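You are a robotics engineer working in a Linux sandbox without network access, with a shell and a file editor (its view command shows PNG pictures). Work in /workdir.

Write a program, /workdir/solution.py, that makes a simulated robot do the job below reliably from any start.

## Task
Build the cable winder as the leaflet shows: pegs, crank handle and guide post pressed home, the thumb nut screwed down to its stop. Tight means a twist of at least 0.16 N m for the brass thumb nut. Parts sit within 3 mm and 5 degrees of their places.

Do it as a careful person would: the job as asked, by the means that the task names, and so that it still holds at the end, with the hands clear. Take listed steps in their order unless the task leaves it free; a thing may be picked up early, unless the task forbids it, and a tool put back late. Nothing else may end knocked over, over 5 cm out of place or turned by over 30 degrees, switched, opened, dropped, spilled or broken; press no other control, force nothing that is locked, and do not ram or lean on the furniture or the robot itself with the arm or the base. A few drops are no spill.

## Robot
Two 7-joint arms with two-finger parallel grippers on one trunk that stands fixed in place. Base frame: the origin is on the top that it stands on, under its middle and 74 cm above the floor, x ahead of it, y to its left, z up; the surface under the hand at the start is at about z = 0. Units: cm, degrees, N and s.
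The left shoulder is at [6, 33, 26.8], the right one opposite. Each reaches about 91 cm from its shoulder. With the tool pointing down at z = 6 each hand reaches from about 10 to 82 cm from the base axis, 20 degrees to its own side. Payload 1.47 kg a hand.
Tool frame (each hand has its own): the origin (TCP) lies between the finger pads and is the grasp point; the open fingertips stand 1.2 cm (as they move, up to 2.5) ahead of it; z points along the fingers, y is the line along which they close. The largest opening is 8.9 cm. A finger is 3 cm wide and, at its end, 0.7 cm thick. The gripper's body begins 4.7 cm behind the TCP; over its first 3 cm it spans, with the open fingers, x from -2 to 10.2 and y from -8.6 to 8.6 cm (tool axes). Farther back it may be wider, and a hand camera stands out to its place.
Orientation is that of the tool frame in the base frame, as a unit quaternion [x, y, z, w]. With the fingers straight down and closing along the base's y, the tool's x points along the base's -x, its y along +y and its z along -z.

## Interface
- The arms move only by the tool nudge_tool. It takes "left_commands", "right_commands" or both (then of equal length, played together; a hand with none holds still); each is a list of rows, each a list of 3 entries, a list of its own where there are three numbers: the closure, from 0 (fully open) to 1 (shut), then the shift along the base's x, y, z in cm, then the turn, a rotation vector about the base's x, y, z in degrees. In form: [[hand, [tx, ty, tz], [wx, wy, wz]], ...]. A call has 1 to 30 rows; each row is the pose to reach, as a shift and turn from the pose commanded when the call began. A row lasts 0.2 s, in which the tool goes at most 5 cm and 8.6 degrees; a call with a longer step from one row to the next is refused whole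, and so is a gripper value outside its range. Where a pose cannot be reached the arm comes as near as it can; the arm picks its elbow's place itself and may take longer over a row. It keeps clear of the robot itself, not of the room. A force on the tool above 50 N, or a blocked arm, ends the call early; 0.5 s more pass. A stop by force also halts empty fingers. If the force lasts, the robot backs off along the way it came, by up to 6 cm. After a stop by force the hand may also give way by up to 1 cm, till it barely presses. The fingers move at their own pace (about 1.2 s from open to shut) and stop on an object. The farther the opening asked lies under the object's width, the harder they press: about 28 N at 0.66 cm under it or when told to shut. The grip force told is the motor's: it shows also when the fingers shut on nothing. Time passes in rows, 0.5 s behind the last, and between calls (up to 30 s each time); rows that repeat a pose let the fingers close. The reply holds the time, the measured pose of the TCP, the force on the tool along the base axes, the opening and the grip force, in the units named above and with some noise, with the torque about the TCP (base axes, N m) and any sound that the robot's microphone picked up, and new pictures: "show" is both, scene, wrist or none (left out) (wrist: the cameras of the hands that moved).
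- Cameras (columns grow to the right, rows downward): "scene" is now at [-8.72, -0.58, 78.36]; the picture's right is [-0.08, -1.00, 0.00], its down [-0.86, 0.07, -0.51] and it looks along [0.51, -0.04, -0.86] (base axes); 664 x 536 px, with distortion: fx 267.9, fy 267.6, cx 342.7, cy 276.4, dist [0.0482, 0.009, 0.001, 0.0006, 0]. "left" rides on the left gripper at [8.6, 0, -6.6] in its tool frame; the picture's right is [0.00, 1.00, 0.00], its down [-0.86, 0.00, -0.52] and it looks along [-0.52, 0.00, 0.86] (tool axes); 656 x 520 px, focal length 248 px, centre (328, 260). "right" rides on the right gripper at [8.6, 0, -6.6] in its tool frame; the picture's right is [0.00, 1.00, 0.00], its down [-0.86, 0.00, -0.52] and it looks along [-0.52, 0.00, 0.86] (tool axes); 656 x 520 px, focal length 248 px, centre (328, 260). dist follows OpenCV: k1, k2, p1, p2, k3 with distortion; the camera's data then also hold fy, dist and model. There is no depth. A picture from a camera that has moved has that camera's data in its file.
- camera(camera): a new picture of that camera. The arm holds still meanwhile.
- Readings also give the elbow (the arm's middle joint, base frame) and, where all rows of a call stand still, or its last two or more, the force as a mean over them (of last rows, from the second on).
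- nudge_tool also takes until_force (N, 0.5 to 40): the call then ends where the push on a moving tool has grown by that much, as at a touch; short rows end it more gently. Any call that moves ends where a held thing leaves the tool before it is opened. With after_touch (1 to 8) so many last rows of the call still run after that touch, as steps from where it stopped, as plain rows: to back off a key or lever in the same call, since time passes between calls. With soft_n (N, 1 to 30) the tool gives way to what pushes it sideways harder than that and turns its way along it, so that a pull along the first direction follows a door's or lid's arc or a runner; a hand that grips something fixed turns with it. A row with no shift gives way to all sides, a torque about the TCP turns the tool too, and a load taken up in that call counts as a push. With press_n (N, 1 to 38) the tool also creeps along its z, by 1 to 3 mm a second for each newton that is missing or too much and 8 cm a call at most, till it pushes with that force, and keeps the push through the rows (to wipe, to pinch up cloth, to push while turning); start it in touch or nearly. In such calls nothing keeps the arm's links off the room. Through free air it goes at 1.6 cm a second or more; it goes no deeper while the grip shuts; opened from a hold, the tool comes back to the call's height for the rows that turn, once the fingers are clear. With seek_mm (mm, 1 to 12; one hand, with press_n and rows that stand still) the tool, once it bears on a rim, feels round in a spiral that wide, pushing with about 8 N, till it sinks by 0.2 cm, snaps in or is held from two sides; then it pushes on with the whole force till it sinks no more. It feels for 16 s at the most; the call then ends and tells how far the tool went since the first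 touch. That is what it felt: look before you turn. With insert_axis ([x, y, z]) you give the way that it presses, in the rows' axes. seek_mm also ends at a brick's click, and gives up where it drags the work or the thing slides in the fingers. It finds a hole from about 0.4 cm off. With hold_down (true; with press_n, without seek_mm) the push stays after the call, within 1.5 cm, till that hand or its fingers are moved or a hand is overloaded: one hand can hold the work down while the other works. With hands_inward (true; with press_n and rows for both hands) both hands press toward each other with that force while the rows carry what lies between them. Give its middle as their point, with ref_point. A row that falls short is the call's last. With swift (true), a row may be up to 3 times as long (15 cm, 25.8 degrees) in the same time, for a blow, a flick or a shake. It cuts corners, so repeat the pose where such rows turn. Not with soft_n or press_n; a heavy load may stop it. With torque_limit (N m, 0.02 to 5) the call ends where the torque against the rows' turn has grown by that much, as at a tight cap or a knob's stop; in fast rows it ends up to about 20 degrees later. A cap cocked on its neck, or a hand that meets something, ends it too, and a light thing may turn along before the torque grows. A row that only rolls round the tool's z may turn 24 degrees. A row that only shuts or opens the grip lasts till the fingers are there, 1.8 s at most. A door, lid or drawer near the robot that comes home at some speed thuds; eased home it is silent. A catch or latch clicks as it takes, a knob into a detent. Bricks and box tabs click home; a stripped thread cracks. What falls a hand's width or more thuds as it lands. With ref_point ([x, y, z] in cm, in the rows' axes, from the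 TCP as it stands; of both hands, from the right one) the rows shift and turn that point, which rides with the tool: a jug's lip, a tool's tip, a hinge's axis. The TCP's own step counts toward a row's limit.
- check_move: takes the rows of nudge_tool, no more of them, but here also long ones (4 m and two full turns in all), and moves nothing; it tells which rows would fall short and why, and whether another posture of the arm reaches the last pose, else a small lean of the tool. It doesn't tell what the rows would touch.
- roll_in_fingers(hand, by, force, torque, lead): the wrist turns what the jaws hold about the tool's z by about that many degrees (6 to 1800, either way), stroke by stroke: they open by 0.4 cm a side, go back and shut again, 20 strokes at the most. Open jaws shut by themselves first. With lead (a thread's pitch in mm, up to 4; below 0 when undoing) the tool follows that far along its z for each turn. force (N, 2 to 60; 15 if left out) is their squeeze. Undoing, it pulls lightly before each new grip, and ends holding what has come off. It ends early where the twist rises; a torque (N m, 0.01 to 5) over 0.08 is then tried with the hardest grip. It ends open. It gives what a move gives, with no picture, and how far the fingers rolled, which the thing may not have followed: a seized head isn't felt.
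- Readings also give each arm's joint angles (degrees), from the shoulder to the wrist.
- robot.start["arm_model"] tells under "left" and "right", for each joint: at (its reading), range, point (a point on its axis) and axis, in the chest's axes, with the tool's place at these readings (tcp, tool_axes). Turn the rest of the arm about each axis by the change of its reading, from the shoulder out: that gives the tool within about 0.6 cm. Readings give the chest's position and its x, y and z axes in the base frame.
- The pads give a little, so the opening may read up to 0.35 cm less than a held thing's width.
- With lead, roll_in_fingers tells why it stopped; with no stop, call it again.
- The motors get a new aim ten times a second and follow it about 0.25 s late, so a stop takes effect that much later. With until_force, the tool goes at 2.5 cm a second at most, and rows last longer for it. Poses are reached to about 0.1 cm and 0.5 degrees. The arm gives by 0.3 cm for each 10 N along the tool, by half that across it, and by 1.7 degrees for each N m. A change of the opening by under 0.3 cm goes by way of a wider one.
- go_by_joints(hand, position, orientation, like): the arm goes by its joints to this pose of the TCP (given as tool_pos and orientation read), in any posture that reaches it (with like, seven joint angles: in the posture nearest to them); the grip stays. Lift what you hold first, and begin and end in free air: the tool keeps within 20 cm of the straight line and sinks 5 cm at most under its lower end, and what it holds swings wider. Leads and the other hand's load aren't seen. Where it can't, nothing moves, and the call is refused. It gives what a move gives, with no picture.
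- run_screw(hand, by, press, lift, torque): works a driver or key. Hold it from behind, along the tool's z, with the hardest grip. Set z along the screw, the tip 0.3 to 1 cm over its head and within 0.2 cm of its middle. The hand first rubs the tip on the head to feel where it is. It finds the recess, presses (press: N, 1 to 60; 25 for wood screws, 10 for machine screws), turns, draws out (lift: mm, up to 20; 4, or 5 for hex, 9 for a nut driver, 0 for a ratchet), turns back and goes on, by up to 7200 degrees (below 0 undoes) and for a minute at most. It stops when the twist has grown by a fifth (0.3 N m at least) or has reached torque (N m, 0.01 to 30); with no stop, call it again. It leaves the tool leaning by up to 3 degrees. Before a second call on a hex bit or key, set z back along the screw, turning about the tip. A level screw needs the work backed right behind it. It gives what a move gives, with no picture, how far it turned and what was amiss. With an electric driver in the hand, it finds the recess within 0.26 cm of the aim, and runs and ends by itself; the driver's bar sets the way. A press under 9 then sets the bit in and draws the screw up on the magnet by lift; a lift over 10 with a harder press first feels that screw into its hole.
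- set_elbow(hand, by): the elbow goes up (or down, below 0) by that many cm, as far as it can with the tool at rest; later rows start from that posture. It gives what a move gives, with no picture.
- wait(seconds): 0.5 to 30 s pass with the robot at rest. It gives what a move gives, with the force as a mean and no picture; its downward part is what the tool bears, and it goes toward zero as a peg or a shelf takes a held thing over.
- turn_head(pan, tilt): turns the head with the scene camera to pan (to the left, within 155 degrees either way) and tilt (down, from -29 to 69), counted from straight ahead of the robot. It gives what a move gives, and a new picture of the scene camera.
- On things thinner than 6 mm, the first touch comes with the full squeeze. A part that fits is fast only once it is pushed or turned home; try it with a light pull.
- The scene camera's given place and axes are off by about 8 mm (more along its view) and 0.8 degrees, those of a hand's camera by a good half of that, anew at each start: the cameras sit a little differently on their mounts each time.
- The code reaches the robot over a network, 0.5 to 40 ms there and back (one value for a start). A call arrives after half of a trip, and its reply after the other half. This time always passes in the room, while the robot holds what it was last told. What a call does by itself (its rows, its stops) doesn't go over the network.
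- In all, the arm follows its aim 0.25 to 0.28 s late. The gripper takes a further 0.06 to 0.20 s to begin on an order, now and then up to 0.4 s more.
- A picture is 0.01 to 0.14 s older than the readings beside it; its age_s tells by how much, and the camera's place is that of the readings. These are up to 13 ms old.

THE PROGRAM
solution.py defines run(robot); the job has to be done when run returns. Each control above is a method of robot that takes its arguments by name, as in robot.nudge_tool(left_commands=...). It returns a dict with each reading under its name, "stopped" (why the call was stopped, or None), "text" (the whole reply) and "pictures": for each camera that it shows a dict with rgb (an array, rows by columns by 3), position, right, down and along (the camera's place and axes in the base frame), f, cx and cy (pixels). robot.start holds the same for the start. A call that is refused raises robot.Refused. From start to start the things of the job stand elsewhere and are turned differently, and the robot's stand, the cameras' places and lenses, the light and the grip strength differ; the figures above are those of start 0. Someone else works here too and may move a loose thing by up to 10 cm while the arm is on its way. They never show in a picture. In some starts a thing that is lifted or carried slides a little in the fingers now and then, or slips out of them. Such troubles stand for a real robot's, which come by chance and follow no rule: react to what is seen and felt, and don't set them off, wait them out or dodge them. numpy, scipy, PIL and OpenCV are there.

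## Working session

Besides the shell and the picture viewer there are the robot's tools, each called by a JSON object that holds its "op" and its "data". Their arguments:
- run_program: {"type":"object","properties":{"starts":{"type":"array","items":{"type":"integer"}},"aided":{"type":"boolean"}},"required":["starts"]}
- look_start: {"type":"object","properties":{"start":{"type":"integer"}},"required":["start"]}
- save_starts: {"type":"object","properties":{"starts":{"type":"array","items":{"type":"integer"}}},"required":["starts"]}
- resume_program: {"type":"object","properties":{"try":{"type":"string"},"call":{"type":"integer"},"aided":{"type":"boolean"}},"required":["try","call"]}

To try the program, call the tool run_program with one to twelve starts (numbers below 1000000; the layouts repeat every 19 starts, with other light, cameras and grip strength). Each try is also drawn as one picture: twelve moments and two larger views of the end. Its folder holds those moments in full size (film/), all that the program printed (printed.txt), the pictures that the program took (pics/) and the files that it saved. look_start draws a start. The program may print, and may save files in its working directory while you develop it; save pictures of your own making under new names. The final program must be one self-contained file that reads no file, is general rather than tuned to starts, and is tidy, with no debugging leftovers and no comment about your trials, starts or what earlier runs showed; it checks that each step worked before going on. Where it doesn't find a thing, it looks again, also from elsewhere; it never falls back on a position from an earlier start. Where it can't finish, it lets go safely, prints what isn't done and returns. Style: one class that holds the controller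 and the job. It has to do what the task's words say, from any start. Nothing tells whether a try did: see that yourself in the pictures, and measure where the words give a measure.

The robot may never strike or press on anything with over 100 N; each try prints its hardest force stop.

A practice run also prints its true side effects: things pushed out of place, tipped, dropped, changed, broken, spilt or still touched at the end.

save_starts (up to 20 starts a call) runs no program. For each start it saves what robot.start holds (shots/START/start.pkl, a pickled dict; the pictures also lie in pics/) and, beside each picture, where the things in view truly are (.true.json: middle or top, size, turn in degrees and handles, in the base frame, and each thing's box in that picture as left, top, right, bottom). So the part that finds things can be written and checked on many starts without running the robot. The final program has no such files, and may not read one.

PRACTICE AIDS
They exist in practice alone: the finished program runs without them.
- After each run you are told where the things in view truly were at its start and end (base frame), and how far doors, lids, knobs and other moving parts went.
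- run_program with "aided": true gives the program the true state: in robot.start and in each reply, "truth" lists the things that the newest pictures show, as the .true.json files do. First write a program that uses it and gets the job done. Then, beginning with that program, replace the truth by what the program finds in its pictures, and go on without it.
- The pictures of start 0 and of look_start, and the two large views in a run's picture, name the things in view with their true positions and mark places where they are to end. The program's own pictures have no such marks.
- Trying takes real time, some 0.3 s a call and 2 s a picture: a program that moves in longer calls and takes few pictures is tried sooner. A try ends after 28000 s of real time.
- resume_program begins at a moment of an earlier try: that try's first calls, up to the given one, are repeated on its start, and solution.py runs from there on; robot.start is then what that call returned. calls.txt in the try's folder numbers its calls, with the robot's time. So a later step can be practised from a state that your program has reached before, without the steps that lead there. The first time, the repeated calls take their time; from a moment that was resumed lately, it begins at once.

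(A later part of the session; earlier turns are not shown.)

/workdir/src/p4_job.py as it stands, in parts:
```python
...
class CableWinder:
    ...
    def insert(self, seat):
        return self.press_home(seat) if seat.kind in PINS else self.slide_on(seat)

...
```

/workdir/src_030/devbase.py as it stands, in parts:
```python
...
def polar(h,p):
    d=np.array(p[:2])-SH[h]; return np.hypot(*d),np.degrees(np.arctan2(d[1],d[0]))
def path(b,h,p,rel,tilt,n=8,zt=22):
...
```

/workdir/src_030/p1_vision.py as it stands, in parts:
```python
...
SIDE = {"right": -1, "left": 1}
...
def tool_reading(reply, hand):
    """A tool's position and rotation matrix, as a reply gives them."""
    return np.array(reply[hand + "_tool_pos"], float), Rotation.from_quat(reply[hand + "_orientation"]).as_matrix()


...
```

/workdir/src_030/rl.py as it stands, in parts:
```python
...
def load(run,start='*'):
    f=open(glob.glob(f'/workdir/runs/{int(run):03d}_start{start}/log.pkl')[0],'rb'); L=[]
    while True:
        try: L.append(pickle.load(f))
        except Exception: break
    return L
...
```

```bash
cd /workdir; for s in 123 124; do echo "=== $s"; sed -n '/^TIGHTEN/,$p' runs/032_start$s/printed.txt | cut -c1-230 | head -75; done
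```

```text
=== 123
TIGHTEN 
   361 t620 roll_ r 0 [13.24, 5.12, 13.2] F [0.0, 0.1, -0.4] w 4.38 0.0 e56 by=1080 force=15 torque=0.22 lead=1.25  
   362 t684 roll_ r 0 [13.23, 5.21, 12.78] F [0.2, 0.7, -0.3] w 4.38 0.0 e54 by=1080 force=15 torque=0.22 lead=1.25  
   363 t686 nudge r 14 [13.22, 5.13, 13.08] F [0.3, -0.6, 0.4] w 4.38 0.1 e37  
  * complete failed []
Trouble: the nut didn't come tight.
RECOVER 
   364 t687 nudge r 3 [13.22, 5.13, 13.07] F [-0.4, 0.4, -0.4] w 4.38 0.1 e37  
   365 t688 nudge r 3 [13.18, 5.13, 17.51] F [0.0, -0.8, -0.2] w 4.38 0.0 e37  
SURVEY 
   366 check right right hand would fall short: row 1 (row 1: the arm would meet the robot's body; short by 7.3 cm and 0.0 degree
   367 check right right hand would fall short: row 1, 2, 3, 4, 5, 6 (row 1: the arm would meet the robot's body; short by 7.3 cm
   368 check right right hand would fall short: row 1, 2, 3, 4 (row 1: the arm would meet the robot's body; short by 7.3 cm and 0
   369 check right right hand would fall short: row 1, 2, 3, 4, 5 (row 1: the arm would meet the robot's body; short by 7.3 cm an
   370 t690 nudge r 20 [26.58, 2.23, 18.18] F [-0.8, -0.1, 0.3] w 0.58 0.1 e43  
Trouble: the right hand fell short.
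RECOVER 
   371 t691 nudge r 3 [26.55, 2.26, 18.18] F [-0.1, 0.0, -0.4] w 0.58 0.1 e43  
   372 t692 nudge r 1 [26.55, 2.26, 18.18] F [-0.1, -0.5, -0.8] w 0.58 0.1 e43  
SURVEY 
   374 t694 nudge r 7 [23.99, -4.94, 22.98] F [-0.1, 0.0, -0.1] w 0.58 0.0 e44  
   375 t694 nudge r 1 [23.99, -4.93, 22.96] F [-0.2, -0.2, -0.4] w 0.58 0.1 e44 show=wrist  
   376 check right right hand would fall short: row 2, 3, 4, 5, 6 (row 2: the arm would meet the robot's body; short by 7.8 cm an
   377 check right right hand would fall short: row 2, 3, 4, 5, 6, 7 (row 2: the arm would meet the robot's body; short by 5.2 cm
   378 check right right hand would fall short: row 2, 3, 4 (row 2: the arm would meet the robot's body; short by 4.1 cm and 61.0
   379 t696 nudge r 20 [25.39, -6.26, 23.15] F [0.5, 0.5, 0.0] w 0.58 0.0 e41  
Trouble: the right hand fell short.
RECOVER 
   380 t697 nudge r 3 [25.37, -6.25, 23.15] F [-0.6, -0.6, 0.1] w 0.58 0.2 e41  
   381 t698 nudge r 1 [25.37, -6.25, 23.15] F [-0.7, 0.6, -0.4] w 0.58 0.0 e41  
SURVEY 
   383 t699 nudge r 4 [24.0, -4.79, 22.9] F [-0.5, -0.3, 0.9] w 0.58 0.0 e41  
   384 t700 nudge r 1 [24.01, -4.8, 22.9] F [0.9, -0.8, 0.8] w 0.58 0.0 e41 show=wrist  
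   385 check right right hand would fall short: row 2, 3, 4, 5, 6 (row 2: the arm would meet the robot's body; short by 7.6 cm an
   386 check right right hand would fall short: row 2, 3, 4, 5, 6, 7 (row 2: the arm would meet the robot's body; short by 5.1 cm
   387 check right right hand would fall short: row 2, 3, 4, 5 (row 2: the arm would meet the robot's body; short by 3.2 cm and 4
   388 t701 nudge r 20 [25.41, -6.49, 23.28] F [0.2, 0.9, -0.5] w 0.58 0.1 e41  
Trouble: the right hand fell short.
RECOVER 
   389 t702 nudge r 3 [25.4, -6.47, 23.28] F [0.3, -0.2, 0.0] w 0.58 0.1 e41  
   390 t703 nudge r 1 [25.4, -6.47, 23.28] F [0.2, 0.4, -0.2] w 0.58 0.1 e41  
SURVEY 
   392 t704 nudge r 4 [24.08, -4.77, 22.8] F [0.2, -0.6, -0.3] w 0.58 0.1 e41  
   393 t705 nudge r 1 [24.09, -4.78, 22.8] F [-0.5, -1.4, -0.4] w 0.58 0.1 e41 show=wrist  
   394 check right right hand would fall short: row 2, 3, 4, 5, 6 (row 2: the arm would meet the robot's body; short by 7.7 cm an
   395 check right right hand would fall short: row 2, 3, 4, 5, 6, 7 (row 2: the arm would meet the robot's body; short by 5.1 cm
   396 check right right hand would fall short: row 2, 3, 4 (row 2: the arm would meet the robot's body; short by 4.1 cm and 61.0
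   397 t706 nudge r 20 [25.49, -6.37, 23.14] F [0.7, 0.0, -0.6] w 0.58 0.1 e41  
Trouble: the right hand fell short.
RECOVER 
   398 t708 nudge r 3 [25.48, -6.35, 23.14] F [0.9, 0.6, 0.6] w 0.58 0.0 e41  
   399 t708 nudge r 1 [25.48, -6.35, 23.14] F [-0.3, -1.0, 0.9] w 0.58 0.0 e41  
SURVEY 
   401 t710 nudge r 4 [23.97, -4.85, 23.03] F [0.4, -0.6, -0.5] w 0.58 0.0 e41  
   402 t710 nudge r 1 [23.98, -4.87, 23.03] F [-0.3, 0.0, 0.6] w 0.58 0.1 e41 show=wrist  
   403 check right right hand would fall short: row 2, 3, 4, 5, 6 (row 2: the arm would meet the robot's body; short by 7.7 cm an
   404 check right right hand would fall short: row 2, 3, 4, 5, 6, 7 (row 2: the arm would meet the robot's body; short by 5.1 cm
   405 check right right hand would fall short: row 2, 3, 4 (row 2: the arm would meet the robot's body; short by 4.1 cm and 61.0
   406 t712 nudge r 20 [25.31, -6.08, 23.22] F [0.4, 0.0, 1.0] w 0.58 0.2 e41  
Trouble: the right hand fell short.
RECOVER 
   407 t713 nudge r 3 [25.3, -6.06, 23.22] F [-0.2, 0.3, 0.1] w 0.58 0.1 e41  
   408 t714 nudge r 1 [25.3, -6.06, 23.22] F [0.0, -0.4, 0.7] w 0.58 0.0 e41  
SURVEY 
   410 t715 nudge r 4 [23.9, -4.88, 22.95] F [-0.3, -0.5, 0.9] w 0.58 0.0 e41  
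   411 t716 nudge r 1 [23.91, -4.89, 22.95] F [-0.7, 1.2, -0.5] w 0.58 0.0 e41 show=wrist  
   412 check right right hand would fall short: row 2, 3, 4, 5, 6 (row 2: the arm would meet the robot's body; short by 7.7 cm an
   413 check right right hand would fall short: row 2, 3, 4, 5, 6, 7 (row 2: the arm would meet the robot's body; short by 5.1 cm
   414 check right right hand would fall short: row 2, 3, 4, 5 (row 2: the arm would meet the robot's body; short by 3.2 cm and 4
   415 t717 nudge r 20 [25.43, -6.28, 23.32] F [-0.5, 0.0, 0.1] w 0.58 0.0 e41  
Trouble: the right hand fell short.
RECOVER 
   416 t718 nudge r 3 [25.42, -6.26, 23.31] F [0.5, 0.4, -0.8] w 0.58 0.1 e41  
   417 t719 nudge r 1 [25.42, -6.26, 23.31] F [0.1, -1.0, -0.5] w 0.58 0.1 e41  
SURVEY 
=== 124
TIGHTEN 
   384 t756 roll_ l 0 [18.88, 0.34, 13.42] F [0.7, -0.3, 0.4] w 4.51 0.1 e56 by=1080 force=15 torque=0.22 lead=1.25  
   385 t758 nudge l 10 [18.95, 0.37, 13.78] F [0.0, -0.6, -0.2] w 4.51 0.1 e56  
  * complete failed []
Trouble: the nut didn't come tight.
RECOVER 
   386 t759 nudge l 3 [18.96, 0.38, 13.78] F [0.1, 0.2, -0.2] w 4.51 0.1 e56  
   387 t760 nudge l 3 [18.96, 0.44, 17.57] F [1.1, 0.4, 0.4] w 4.51 0.0 e56  
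SURVEY 
   389 t762 nudge l 8 [24.04, 10.38, 22.88] F [-0.3, 0.9, 0.0] w 0.6 0.1 e56  
   390 t763 nudge l 1 [24.03, 10.36, 22.88] F [0.6, 0.4, -0.1] w 0.6 0.1 e56 show=wrist  
   392 t767 nudge l 16 [37.92, 0.12, 22.99] F [-0.7, 0.1, -0.2] w 0.6 0.2 e57  
   393 t768 nudge l 1 [37.96, 0.14, 23.02] F [0.0, 0.2, 0.2] w 0.6 0.1 e57 show=wrist  
   395 t772 nudge l 18 [39.93, 18.47, 22.85] F [0.4, 0.5, 0.3] w 0.6 0.1 e54  
   396 t773 nudge l 1 [39.93, 18.46, 22.84] F [-0.7, 0.6, -0.4] w 0.6 0.0 e54 show=wrist  
   398 t777 nudge l 18 [28.05, 26.41, 23.17] F [-0.7, -0.2, 0.2] w 0.6 0.1 e48  
   399 t778 nudge l 1 [28.06, 26.4, 23.18] F [-0.1, 0.1, 0.1] w 0.6 0.1 e48 show=wrist  
   400 t780 nudge l 11 [29.92, 56.11, 30.08] F [0.0, 0.8, 0.8] w 0.6 0.1 e54  
   402 t785 nudge r 20 [35.57, -29.26, 26.16] F [-0.3, 0.2, 0.7] w 0.61 0.0 e34  
   403 t789 nudge r 18 [23.99, -9.52, 22.96] F [1.2, 0.0, 0.2] w 0.61 0.0 e33  
   404 t791 set_e r 0 [23.96, -9.55, 22.96] F [-0.3, -0.3, -1.0] w 0.61 0.1 e56 by=30  
   405 t792 nudge r 1 [23.98, -9.56, 23.0] F [0.2, 0.5, 0.5] w 0.61 0.0 e56 show=wrist  
   407 t796 nudge r 16 [38.01, 0.25, 22.98] F [0.4, 0.5, 0.1] w 0.61 0.1 e57  
   408 t796 nudge r 1 [37.98, 0.24, 22.98] F [0.6, 0.6, 0.2] w 0.61 0.0 e57 show=wrist  
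   410 t800 nudge r 18 [40.08, -17.77, 22.89] F [-0.1, 0.1, -0.2] w 0.61 0.2 e54  
   411 t801 nudge r 1 [40.09, -17.75, 22.9] F [-0.5, -0.5, 1.0] w 0.61 0.0 e54 show=wrist  
   413 t805 nudge r 18 [28.07, -25.76, 23.2] F [0.0, 0.0, 0.1] w 0.61 0.1 e49  
   414 t806 nudge r 1 [28.08, -25.75, 23.21] F [-0.1, 0.4, 0.5] w 0.61 0.1 e49 show=wrist  
  * take_stock missing []; block[ 26.5  -19.52  -0.  ] nut[18.85  0.31 10.59] post[ 38.01 -15.2    0.  ] handle[ 11.26 -20.67   0.  ] ['0.80/567']
PICK right nut at [18.85  0.31 10.59] tilt 0 swing -31 cost 0.0
   417 t817 nudge r 20 [24.55, -0.88, 17.62] F [0.3, -0.9, -0.8] w 4.74 0.1 e56  
   418 t818 nudge r 3 [18.85, 0.21, 17.37] F [-0.2, 0.5, 0.5] w 4.74 0.1 e56  
   419 t819 nudge r 1 [18.84, 0.21, 17.36] F [-0.3, 0.2, 0.8] w 4.74 0.1 e56 show=wrist  
  * track_part [18.87  0.32 10.59] ['0.89'] ['0.89/86']
   420 t820 nudge r 2 [18.81, 0.23, 15.98] F [-0.3, -0.4, 0.2] w 4.74 0.1 e56 until_force=6  
   421 t821 nudge r 1 [18.81, 0.22, 15.98] F [0.2, 0.4, 0.4] w 4.74 0.0 e56 show=wrist  
  * track_part [18.86  0.33 10.59] ['0.90', '0.46'] ['0.46/102']
   422 t822 nudge r 1 [18.8, 0.42, 15.29] F [-0.9, 0.1, -1.7] w 4.74 0.1 e56 until_force=6  
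   423 t823 nudge r 1 [18.87, 0.3, 14.1] F [-0.1, -0.6, -0.8] w 4.74 0.0 e56 until_force=6  
   424 t824 nudge r 1 [18.89, 0.37, 13.43] F [0.6, -0.2, -0.3] w 4.74 0.0 e56 until_force=6  
   425 t826 nudge r 3 [18.89, 0.36, 13.43] F [0.6, -0.2, 0.1] w 2.88 27.1 e56  
   426 t826 nudge r 1 [18.89, 0.36, 13.43] F [0.8, -0.7, -0.2] w 2.88 27.1 e56 show=wrist  
  * track_hold nut [-0.06  0.    2.84] [-0. -0. -1.] first 0.89 best 0.89 TRUE [ 0.03 -0.02  2.03] tilt 0/0 err [-0.09  0.02  0.1 ] ['0.89/85']
TIGHTEN 
   427 t891 roll_ r 0 [18.89, 0.36, 13.04] F [0.0, 0.0, 0.0] w 4.41 0.0 e54 by=1080 force=15 torque=0.22 lead=1.25  
   428 t893 nudge r 20 [18.85, 0.38, 13.09] F [1.0, -0.3, -1.0] w 4.41 0.2 e32  
429 REFUSED nudge_tool row 1 steps farther than a row can; nothing moved
Trouble: row 1 steps farther than a row can; nothing moved.
RECOVER 
   430 t894 nudge r 3 [18.84, 0.37, 13.11] F [0.1, -0.1, -0.3] w 4.41 0.0 e32  
   431 t895 nudge r 3 [18.96, 0.23, 17.47] F [0.1, 0.7, -0.3] w 4.41 0.0 e33  
SURVEY 
   432 check right right hand would fall short: row 1 (row 1: the arm would meet the robot's body; short by 0.8 cm and 0.0 degree
   433 check right right hand would fall short: row 1, 2, 3, 4, 5, 6 (row 1: the arm would meet the robot's body; short by 0.8 cm
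   434 check right right hand would fall short: row 1, 2, 3, 4 (row 1: the arm would meet the robot's body; short by 0.8 cm and 0
   435 check right right hand would fall short: row 1, 2, 3, 4 (row 1: the arm would meet the robot's body; short by 0.8 cm and 0
   436 t896 nudge r 20 [22.51, 0.24, 17.64] F [0.6, -0.9, 0.0] w 0.63 0.1 e36  
Trouble: the right hand fell short.
RECOVER 
   437 t897 nudge r 3 [22.48, 0.25, 17.64] F [-0.2, -0.6, -0.1] w 0.63 0.0 e36  
   438 t898 nudge r 1 [22.48, 0.25, 17.64] F [-0.5, 0.0, 0.1] w 0.63 0.0 e36  
SURVEY 
   440 t900 nudge r 7 [24.1, -9.63, 22.83] F [-0.1, -0.1, 0.1] w 0.63 0.0 e42  
   441 t901 nudge r 1 [24.1, -9.61, 22.83] F [0.4, 0.3, 0.4] w 0.63 0.1 e42 show=wrist  
   442 check right right hand would fall short: row 2, 3, 4, 5, 6 (row 2: the arm would meet the robot's body; short by 7.1 cm an
   443 check right right hand would fall short: row 2, 3, 4, 5, 6, 7 (row 2: the arm would meet the robot's body; short by 4.7 cm
   444 check right right hand would fall short: row 2, 3, 4, 5 (row 2: the arm would meet the robot's body; short by 2.9 cm and 4
   445 t902 nudge r 20 [25.9, -11.58, 23.17] F [0.0, 0.9, -0.6] w 0.63 0.1 e41  
Trouble: the right hand fell short.
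RECOVER 
   446 t903 nudge r 3 [25.85, -11.55, 23.15] F [-1.0, 0.5, 0.6] w 0.63 0.1 e41  
   447 t904 nudge r 1 [25.85, -11.55, 23.15] F [-0.3, -0.7, 0.2] w 0.63 0.1 e41  
SURVEY 
   449 t905 nudge r 4 [24.12, -9.72, 22.99] F [-0.3, -0.3, -0.3] w 0.63 0.1 e40  
   450 t906 nudge r 1 [24.13, -9.74, 22.99] F [-0.4, -0.3, 0.7] w 0.63 0.1 e40 show=wrist  
```

```bash
cd /workdir && for s in 121 122; do echo "=== $s"; grep -v "^   [0-9]* t[0-9]* nudge\|check " runs/032_start$s/printed.txt | grep "Trouble\|mounted\|roll_\|PICK\|MOUNT\|SET_DOWN\|is_seated ('nut" | cut -c1-200 | tail -42; done
```

```text
=== 121
The ring is mounted.
PICK left blue at [18.77 19.09 -0.  ] tilt -18 swing 19 cost 1.2
MOUNT left blue at [29.8   4.56  3.  ] tilt -18 swing 6 cost 0.2
The blue is mounted.
PICK left peg at [37.92 -5.5   0.  ] tilt 0 swing -40 cost 0.0
MOUNT left peg at [29.83  1.56  3.2 ] tilt 0 swing -36 cost 0.7
The peg is mounted.
PICK left peg at [  2.24 -11.34   0.  ] tilt 0 swing 50 cost 0.0
MOUNT left peg at [32.74  4.74  3.2 ] tilt -0 swing 50 cost 1.1
Trouble: test unpressed peg.
PICK right peg at [ 38.69 -13.08   0.  ] tilt -0 swing 29 cost 0.0
MOUNT right peg at [29.56  7.57  3.2 ] tilt 0 swing 33 cost 0.9
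The peg is mounted.
PICK right peg at [ 34.55 -25.84  -0.  ] tilt 0 swing 1 cost 0.0
MOUNT right peg at [26.75  4.58  3.2 ] tilt 0 swing 118 cost 1.6
The peg is mounted.
PICK right peg at [32.68  4.73  3.72] tilt 0 swing -52 cost 2.8
The peg is mounted.
PICK left yellow at [34.59 20.03 -0.  ] tilt -18 swing 36 cost 1.7
MOUNT left yellow at [29.68  4.55  7.6 ] tilt -18 swing 4 cost 0.3
The yellow is mounted.
PICK left nut at [43.65 -7.6  -0.  ] tilt 0 swing -103 cost 0.0
MOUNT left nut at [29.72  4.61 11.  ] tilt -0 swing -101 cost 0.0
   297 t580 roll_ l 0 [29.7, 4.61, 13.51] F [0.5, 0.2, -0.6] w 4.4 0.0 e57 by=1080 force=15 torque=0.22 lead=1.25  
Trouble: the nut didn't come tight.
PICK right nut at [29.74  4.58 10.6 ] tilt 0 swing -89 cost 0.0
   339 t713 roll_ r 0 [29.77, 4.57, 13.13] F [-0.1, -0.9, -0.6] w 4.48 0.0 e56 by=1080 force=15 torque=0.22 lead=1.25  
Trouble: the nut didn't come tight.
PICK left nut at [29.72  4.57 10.26] tilt 0 swing 64 cost 0.0
   381 t812 roll_ l 0 [29.81, 4.54, 12.98] F [0.6, -0.2, -0.1] w 4.49 0.1 e56 by=1080 force=15 torque=0.22 lead=1.25 the twist at the wrist rose to the torque asked for 
  * is_seated ('nut', True, array([-0.01,  0.  , -0.07,  0.  ])) ['0.93/85']
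The nut is mounted.
PICK left handle at [13.44 -2.1   0.  ] tilt -0 swing 93 cost 0.0
MOUNT left handle at [27.18  2.17  7.65] tilt 0 swing 99 cost 0.6
Trouble: test unpressed handle.
PICK left handle at [27.24  2.2   8.22] tilt 0 swing -81 cost 0.5
The handle is mounted.
PICK left post at [ 9.   -9.91  0.  ] tilt 0 swing -34 cost 0.0
MOUNT left post at [29.94 -3.9   0.55] tilt 0 swing -32 cost 0.0
Trouble: test unpressed post.
PICK right post at [29.86 -3.86  1.24] tilt 0 swing 25 cost 0.0
The post is mounted.
=== 122
Trouble: the blue isn't where it was.
PICK right blue at [10.26 19.17 -0.  ] tilt -35 swing -99 cost 2.3
MOUNT right blue at [24.09  4.26  3.  ] tilt -35 swing -117 cost 0.1
The blue is mounted.
PICK right peg at [ 43.18 -14.93   0.  ] tilt 0 swing -56 cost 0.0
MOUNT right peg at [27.05  4.57  3.2 ] tilt 0 swing -56 cost 1.6
The peg is mounted.
PICK right peg at [ 41.37 -23.83   0.  ] tilt 0 swing 30 cost 0.0
MOUNT right peg at [23.67  7.23  3.2 ] tilt 0 swing 30 cost 0.9
Trouble: test unpressed peg.
PICK left peg at [38.9   4.14  0.  ] tilt 0 swing -19 cost 0.0
MOUNT left peg at [24.41  1.24  3.2 ] tilt -0 swing -23 cost 0.6
The peg is mounted.
PICK right peg at [23.67  7.14  3.76] tilt 0 swing 31 cost 1.2
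The peg is mounted.
PICK right peg at [9.33 4.37 0.  ] tilt -0 swing -25 cost 1.2
MOUNT right peg at [21.05  3.89  3.2 ] tilt 1 swing 119 cost 2.0
The peg is mounted.
PICK left yellow at [35.07 22.63  0.  ] tilt -18 swing 111 cost 1.7
MOUNT left yellow at [24.07  4.29  7.6 ] tilt -18 swing -75 cost 1.1
The yellow is mounted.
PICK left nut at [ 10.34 -10.61  -0.  ] tilt -0 swing 84 cost 0.0
MOUNT left nut at [24.1   4.28 11.  ] tilt -1 swing 89 cost 0.0
   344 t686 roll_ l 0 [24.02, 4.22, 13.43] F [-0.2, -1.5, 0.6] w 4.51 0.0 e56 by=1080 force=15 torque=0.22 lead=1.25  
Trouble: the nut didn't come tight.
PICK right nut at [24.04  4.25 10.54] tilt 0 swing -108 cost 0.0
   387 t825 roll_ r 0 [24.01, 4.22, 12.95] F [0.6, -0.4, -0.8] w 4.45 0.0 e56 by=1080 force=15 torque=0.22 lead=1.25  
Trouble: the nut didn't come tight.
PICK left nut at [24.05  4.25 10.23] tilt 0 swing -106 cost 0.0
   431 t931 roll_ l 0 [24.02, 4.28, 12.99] F [-0.3, 0.3, -0.1] w 4.48 0.1 e56 by=1080 force=15 torque=0.22 lead=1.25 the twist at the wrist rose to the torque asked for 
  * is_seated ('nut', True, array([ 0.01, -0.02, -0.01,  0.  ])) ['0.71/85']
The nut is mounted.
PICK left handle at [ 14.54 -14.29   0.  ] tilt -0 swing 110 cost 0.0
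MOUNT left handle at [21.65  1.77  7.65] tilt 0 swing 110 cost 0.7
Trouble: test unpressed handle.
PICK left handle at [21.62  1.85  8.29] tilt 0 swing -72 cost 0.6
The handle is mounted.
PICK right post at [ 20.84 -30.77  -0.  ] tilt -18 swing -8 cost 1.7
MOUNT right post at [25.17 -4.13  0.55] tilt -18 swing -94 cost 0.4
Trouble: test unpressed post.
PICK left post at [25.12 -4.07  1.29] tilt 0 swing -50 cost 0.0
The post is mounted.
```

```bash
cd /workdir && cat > t44.py <<'EOF'
import sys,glob; sys.path.insert(0,'/workdir/src')
from surv import *
for d in sorted(glob.glob('runs/03[2]_start*')+glob.glob('runs/02[67]_start*')):
    run,start=d.split('/')[1].split('_start'); L=load(int(run),int(start))
    if d.endswith('121'): print({h:[(j['range']) for j in m['joints']] if 'joints' in m else m for h,m in L[0][2]['arm_model'].items()})
    for i,(name,k,r) in enumerate(L):
        if name=='roll_in_fingers':
            h=k['hand']; out=[]
            for n in ([i-1] if L[i-1][0]!=name else [])+[i]+([i+1] if L[i+1][0]!=name else []):
                r=L[n][2]
                if h+'_joint angles' in r: out.append('%s j7 %.0f swing %.0f e%.0f'%('>' if n==i else ' ',r[h+'_joint angles'][6],polar(h,tool_reading(r,h))[3],r[h+'_elbow'][2]))
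            print(run,start,h[0],i,' | '.join(out))
EOF
OMP_NUM_THREADS=1 python3 t44.py | cut -c1-900
```

```text
027 57 r 490   j7 54 swing 99 e50 | > j7 161 swing -31 e43
027 57 r 491 > j7 160 swing -31 e43
027 57 r 492 > j7 2 swing 157 e50 |   j7 52 swing 100 e49
027 58 r 683   j7 55 swing -56 e57 | > j7 146 swing -156 e57
027 58 r 684 > j7 176 swing 163 e54
027 58 r 685 > j7 -16 swing 9 e56 |   j7 47 swing -56 e56
027 60 r 519   j7 67 swing -50 e55 | > j7 148 swing -150 e56
027 60 r 520 > j7 156 swing -160 e56
027 60 r 521 > j7 1 swing -4 e56 |   j7 46 swing -50 e56
027 61 r 406   j7 -107 swing 107 e56 | > j7 73 swing -74 e56
027 61 r 407 > j7 153 swing -155 e56
027 61 r 408 > j7 56 swing -58 e56 |   j7 -66 swing 64 e56
027 63 r 559   j7 -67 swing 66 e57 | > j7 112 swing -114 e56
027 63 r 560 > j7 151 swing -154 e56
027 63 r 561 > j7 64 swing -66 e56 |   j7 -64 swing 61 e56
027 64 l 729   j7 -115 swing -103 e56 | > j7 -155 swing -153 e57
027 64 l 730 > j7 -154 swing -154 e57
027 64 l 731 > j7 -84 swing -82 e57 |   j7 -105 swing -103 e57
027 66 r 468   j7 -66 swing 64 e56 | > j7 107 swing -116 e56
027 66 r 469 > j7 176 swing 164 e55
027 66 r 470 > j7 102 swing -112 e56 |   j7 -12 swing 5 e56
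{'left': {'at': [46.35, -11.63, -6.59, 109.05, -1.34, 82.51, -139.9], 'range': [[-175.0, 175.0], [-116.0, 118.0], [-175.0, 175.0], [-3.0, 181.0], [-175.0, 175.0], [-95.0, 178.0], [-175.0, 175.0]], 'point': [[6.0, 33.0, 0.0], [6.0, 33.0, 0.0], [1.92, 37.28, 28.7], [5.88, 34.0, 29.75], [32.76, 11.63, 32.97], [32.76, 11.63, 32.97], [38.58, 6.73, 23.27]], 'axis': [[0.0, 0.0, -1.0], [0.7236, 0.6902, 0.0], [0.1392, -0.1459, -0.9795], [0.6412, 0.7671, -0.0232], [-0.7588, 0.6382, 0.1303], [0.6437, 0.7653, 0.0], [-0.0001, 0.0, 1.0]], 'slides': [False, False, False, False, False, False, False], 'tcp': [38.58, 6.73, 8.29], 'tool_axes': [[-1.0, -0.0005, -0.0001], [-0.0005, 1.0, 0.0], [0.0001, 0.0, -1.0]]}, 'right': {'at': [63.62, -38.24, -24.78, 120.56, -15.07, 94.87, -137.64], 'range': [[-175.0, 175.0], [-116.0, 118.0], [-175.0, 175.0], [-3.0, 181.0], [-175.0, 175.0], [-95.0, 178.0], [-175.0, 175.0
032 121 l 297   j7 -106 swing -101 e57 | > j7 -153 swing -151 e57 |   j7 -104 swing -101 e56
032 121 r 339   j7 60 swing -89 e52 | > j7 175 swing -177 e56 |   j7 88 swing -89 e56
032 121 l 381   j7 53 swing 64 e56 | > j7 6 swing 13 e56 |   j7 55 swing 64 e56
032 122 l 344   j7 81 swing 89 e56 | > j7 -94 swing -91 e56 |   j7 19 swing 29 e56
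032 122 r 387   j7 107 swing -108 e56 | > j7 148 swing -148 e56 |   j7 106 swing -108 e56
032 122 l 431   j7 -88 swing -106 e55 | > j7 -6 swing -12 e56 |   j7 -95 swing -106 e56
032 123 r 361   j7 -80 swing 82 e57 | > j7 94 swing -99 e56
032 123 r 362 > j7 176 swing 160 e54 |   j7 175 swing 136 e37
032 124 l 384   j7 -101 swing -104 e56 | > j7 -164 swing -164 e56 |   j7 -107 swing -104 e56
032 124 r 427   j7 22 swing -31 e56 | > j7 175 swing 159 e54 |   j7 175 swing 132 e32
```

```bash
cd /workdir && cat > t45.py <<'EOF'
import sys,glob; sys.path.insert(0,'/workdir/src')
from surv import *
for run,start in ((32,121),(32,123),(27,57)):
    L=load(run,start); seen=set()
    print(run,start,[ (h,L[0][2]['arm_model'][h]['axis'][6]) for h in SIDE])
    for name,k,r in L:
        for h in SIDE:
            if h+'_tool_pos' in r and abs(r[h+'_tool_pos'][1])>55.5:
                j=tuple(np.round(np.array(r[h+'_joint angles'])/5).astype(int)*5)
                if j not in seen: seen.add(j); print('  ',h,np.array(j),r[h+'_elbow'])
    print('  end',L[-1][2]['right_joint angles'])
EOF
OMP_NUM_THREADS=1 python3 t45.py; grep -l "fell short" runs/02[3-9]_start*/printed.txt | head -20
```

```text
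32 121 [('right', [-0.0005, 0.0, -1.0]), ('left', [-0.0001, 0.0, 1.0])]
   left [-20 -30 -20 130 -10  80  10] [-4.32, 30.57, 54.52]
   right [ 15 -45 -40 130 -30  85  30] [-10.22, -40.86, 50.43]
   left [-10 -35 -25 130 -15  80  15] [-6.46, 33.41, 53.89]
   right [ 105   30 -155  130   15   80  -15] [5.22, -21.25, 53.96]
   left [-30 -30 -10 135  -5  75   5] [-2.76, 28.77, 54.85]
   right [ 35 -60 -50 130 -40  95  45] [-11.18, -49.86, 44.28]
   right [ 35 -60 -50 130 -40  95  40] [-11.03, -49.84, 44.41]
   left [ -5 -35 -30 130 -15  80  15] [-6.62, 34.18, 53.75]
   right [ 50 -75 -50 125 -50 110  55] [-8.16, -57.15, 37.12]
   left [-15 -30 -25 130 -10  80  10] [-5.26, 32.27, 54.56]
   right [ 15 -45 -45 130 -30  85  30] [-9.6, -41.07, 50.65]
  end [15.1, -42.9, -42.6, 130.2, -27.5, 84.9, 28.0]
32 123 [('right', [0.0001, 0.0, -1.0]), ('left', [0.0001, 0.0, 1.0])]
   left [-30 -30 -10 130  -5  75   5] [-2.69, 28.8, 55.2]
   right [ -5 -35 -30 130 -15  80  15] [-6.53, -34.2, 53.76]
   left [-40 -30   0 130   0  75   0] [-1.55, 26.93, 55.22]
   right [  0 -35 -35 130 -20  80  20] [-7.78, -35.75, 52.96]
   right [  0 -35 -30 130 -20  80  20] [-7.2, -35.22, 53.31]
   left [-15 -30 -20 130 -10  80  10] [-5.29, 31.5, 54.46]
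  end [-53.8, -66.3, 64.4, 123.4, 53.9, 120.2, 175.1]
27 57 [('right', [0.0002, -0.0002, -1.0]), ('left', [0.0, 0.0, 1.0])]
   left [-15 -30 -25 130 -15  80  15] [-5.72, 32.18, 54.15]
   right [ -5 -35 -30 130 -15  80  15] [-7.0, -34.62, 53.45]
   left [ 20 -45 -45 130 -30  85  30] [-9.8, 42.25, 50.11]
   right [  5 -35 -35 130 -20  80  20] [-7.84, -36.93, 52.5]
   left [ 30 -55 -50 130 -40  95  40] [-11.08, 47.22, 46.37]
   left [ 30 -55 -50 130 -35  95  40] [-11.22, 47.52, 46.38]
   right [ 25 -50 -45 130 -35  90  35] [-10.7, -45.12, 48.38]
   left [ 40 -65 -50 125 -45 100  45] [-10.6, 52.16, 42.35]
   left [ 40 -65 -50 130 -45 100  45] [-10.4, 52.26, 42.61]
   right [  30   35 -105  105 -145  -85  140] [22.19, -29.48, 51.49]
   right [  30   35 -105  110 -145  -85  140] [22.28, -29.44, 51.84]
   left [-45 -30   0 130   0  75   0] [-0.29, 25.81, 55.11]
   right [  30   30 -105  105 -150  -85  145] [21.02, -30.09, 52.3]
   right [  25   40 -110  110 -140  -90  135] [24.35, -29.63, 49.91]
  end [26.9, 41.2, -108.3, 108.1, -141.0, -87.8, 135.7]
runs/027_start58/printed.txt
```

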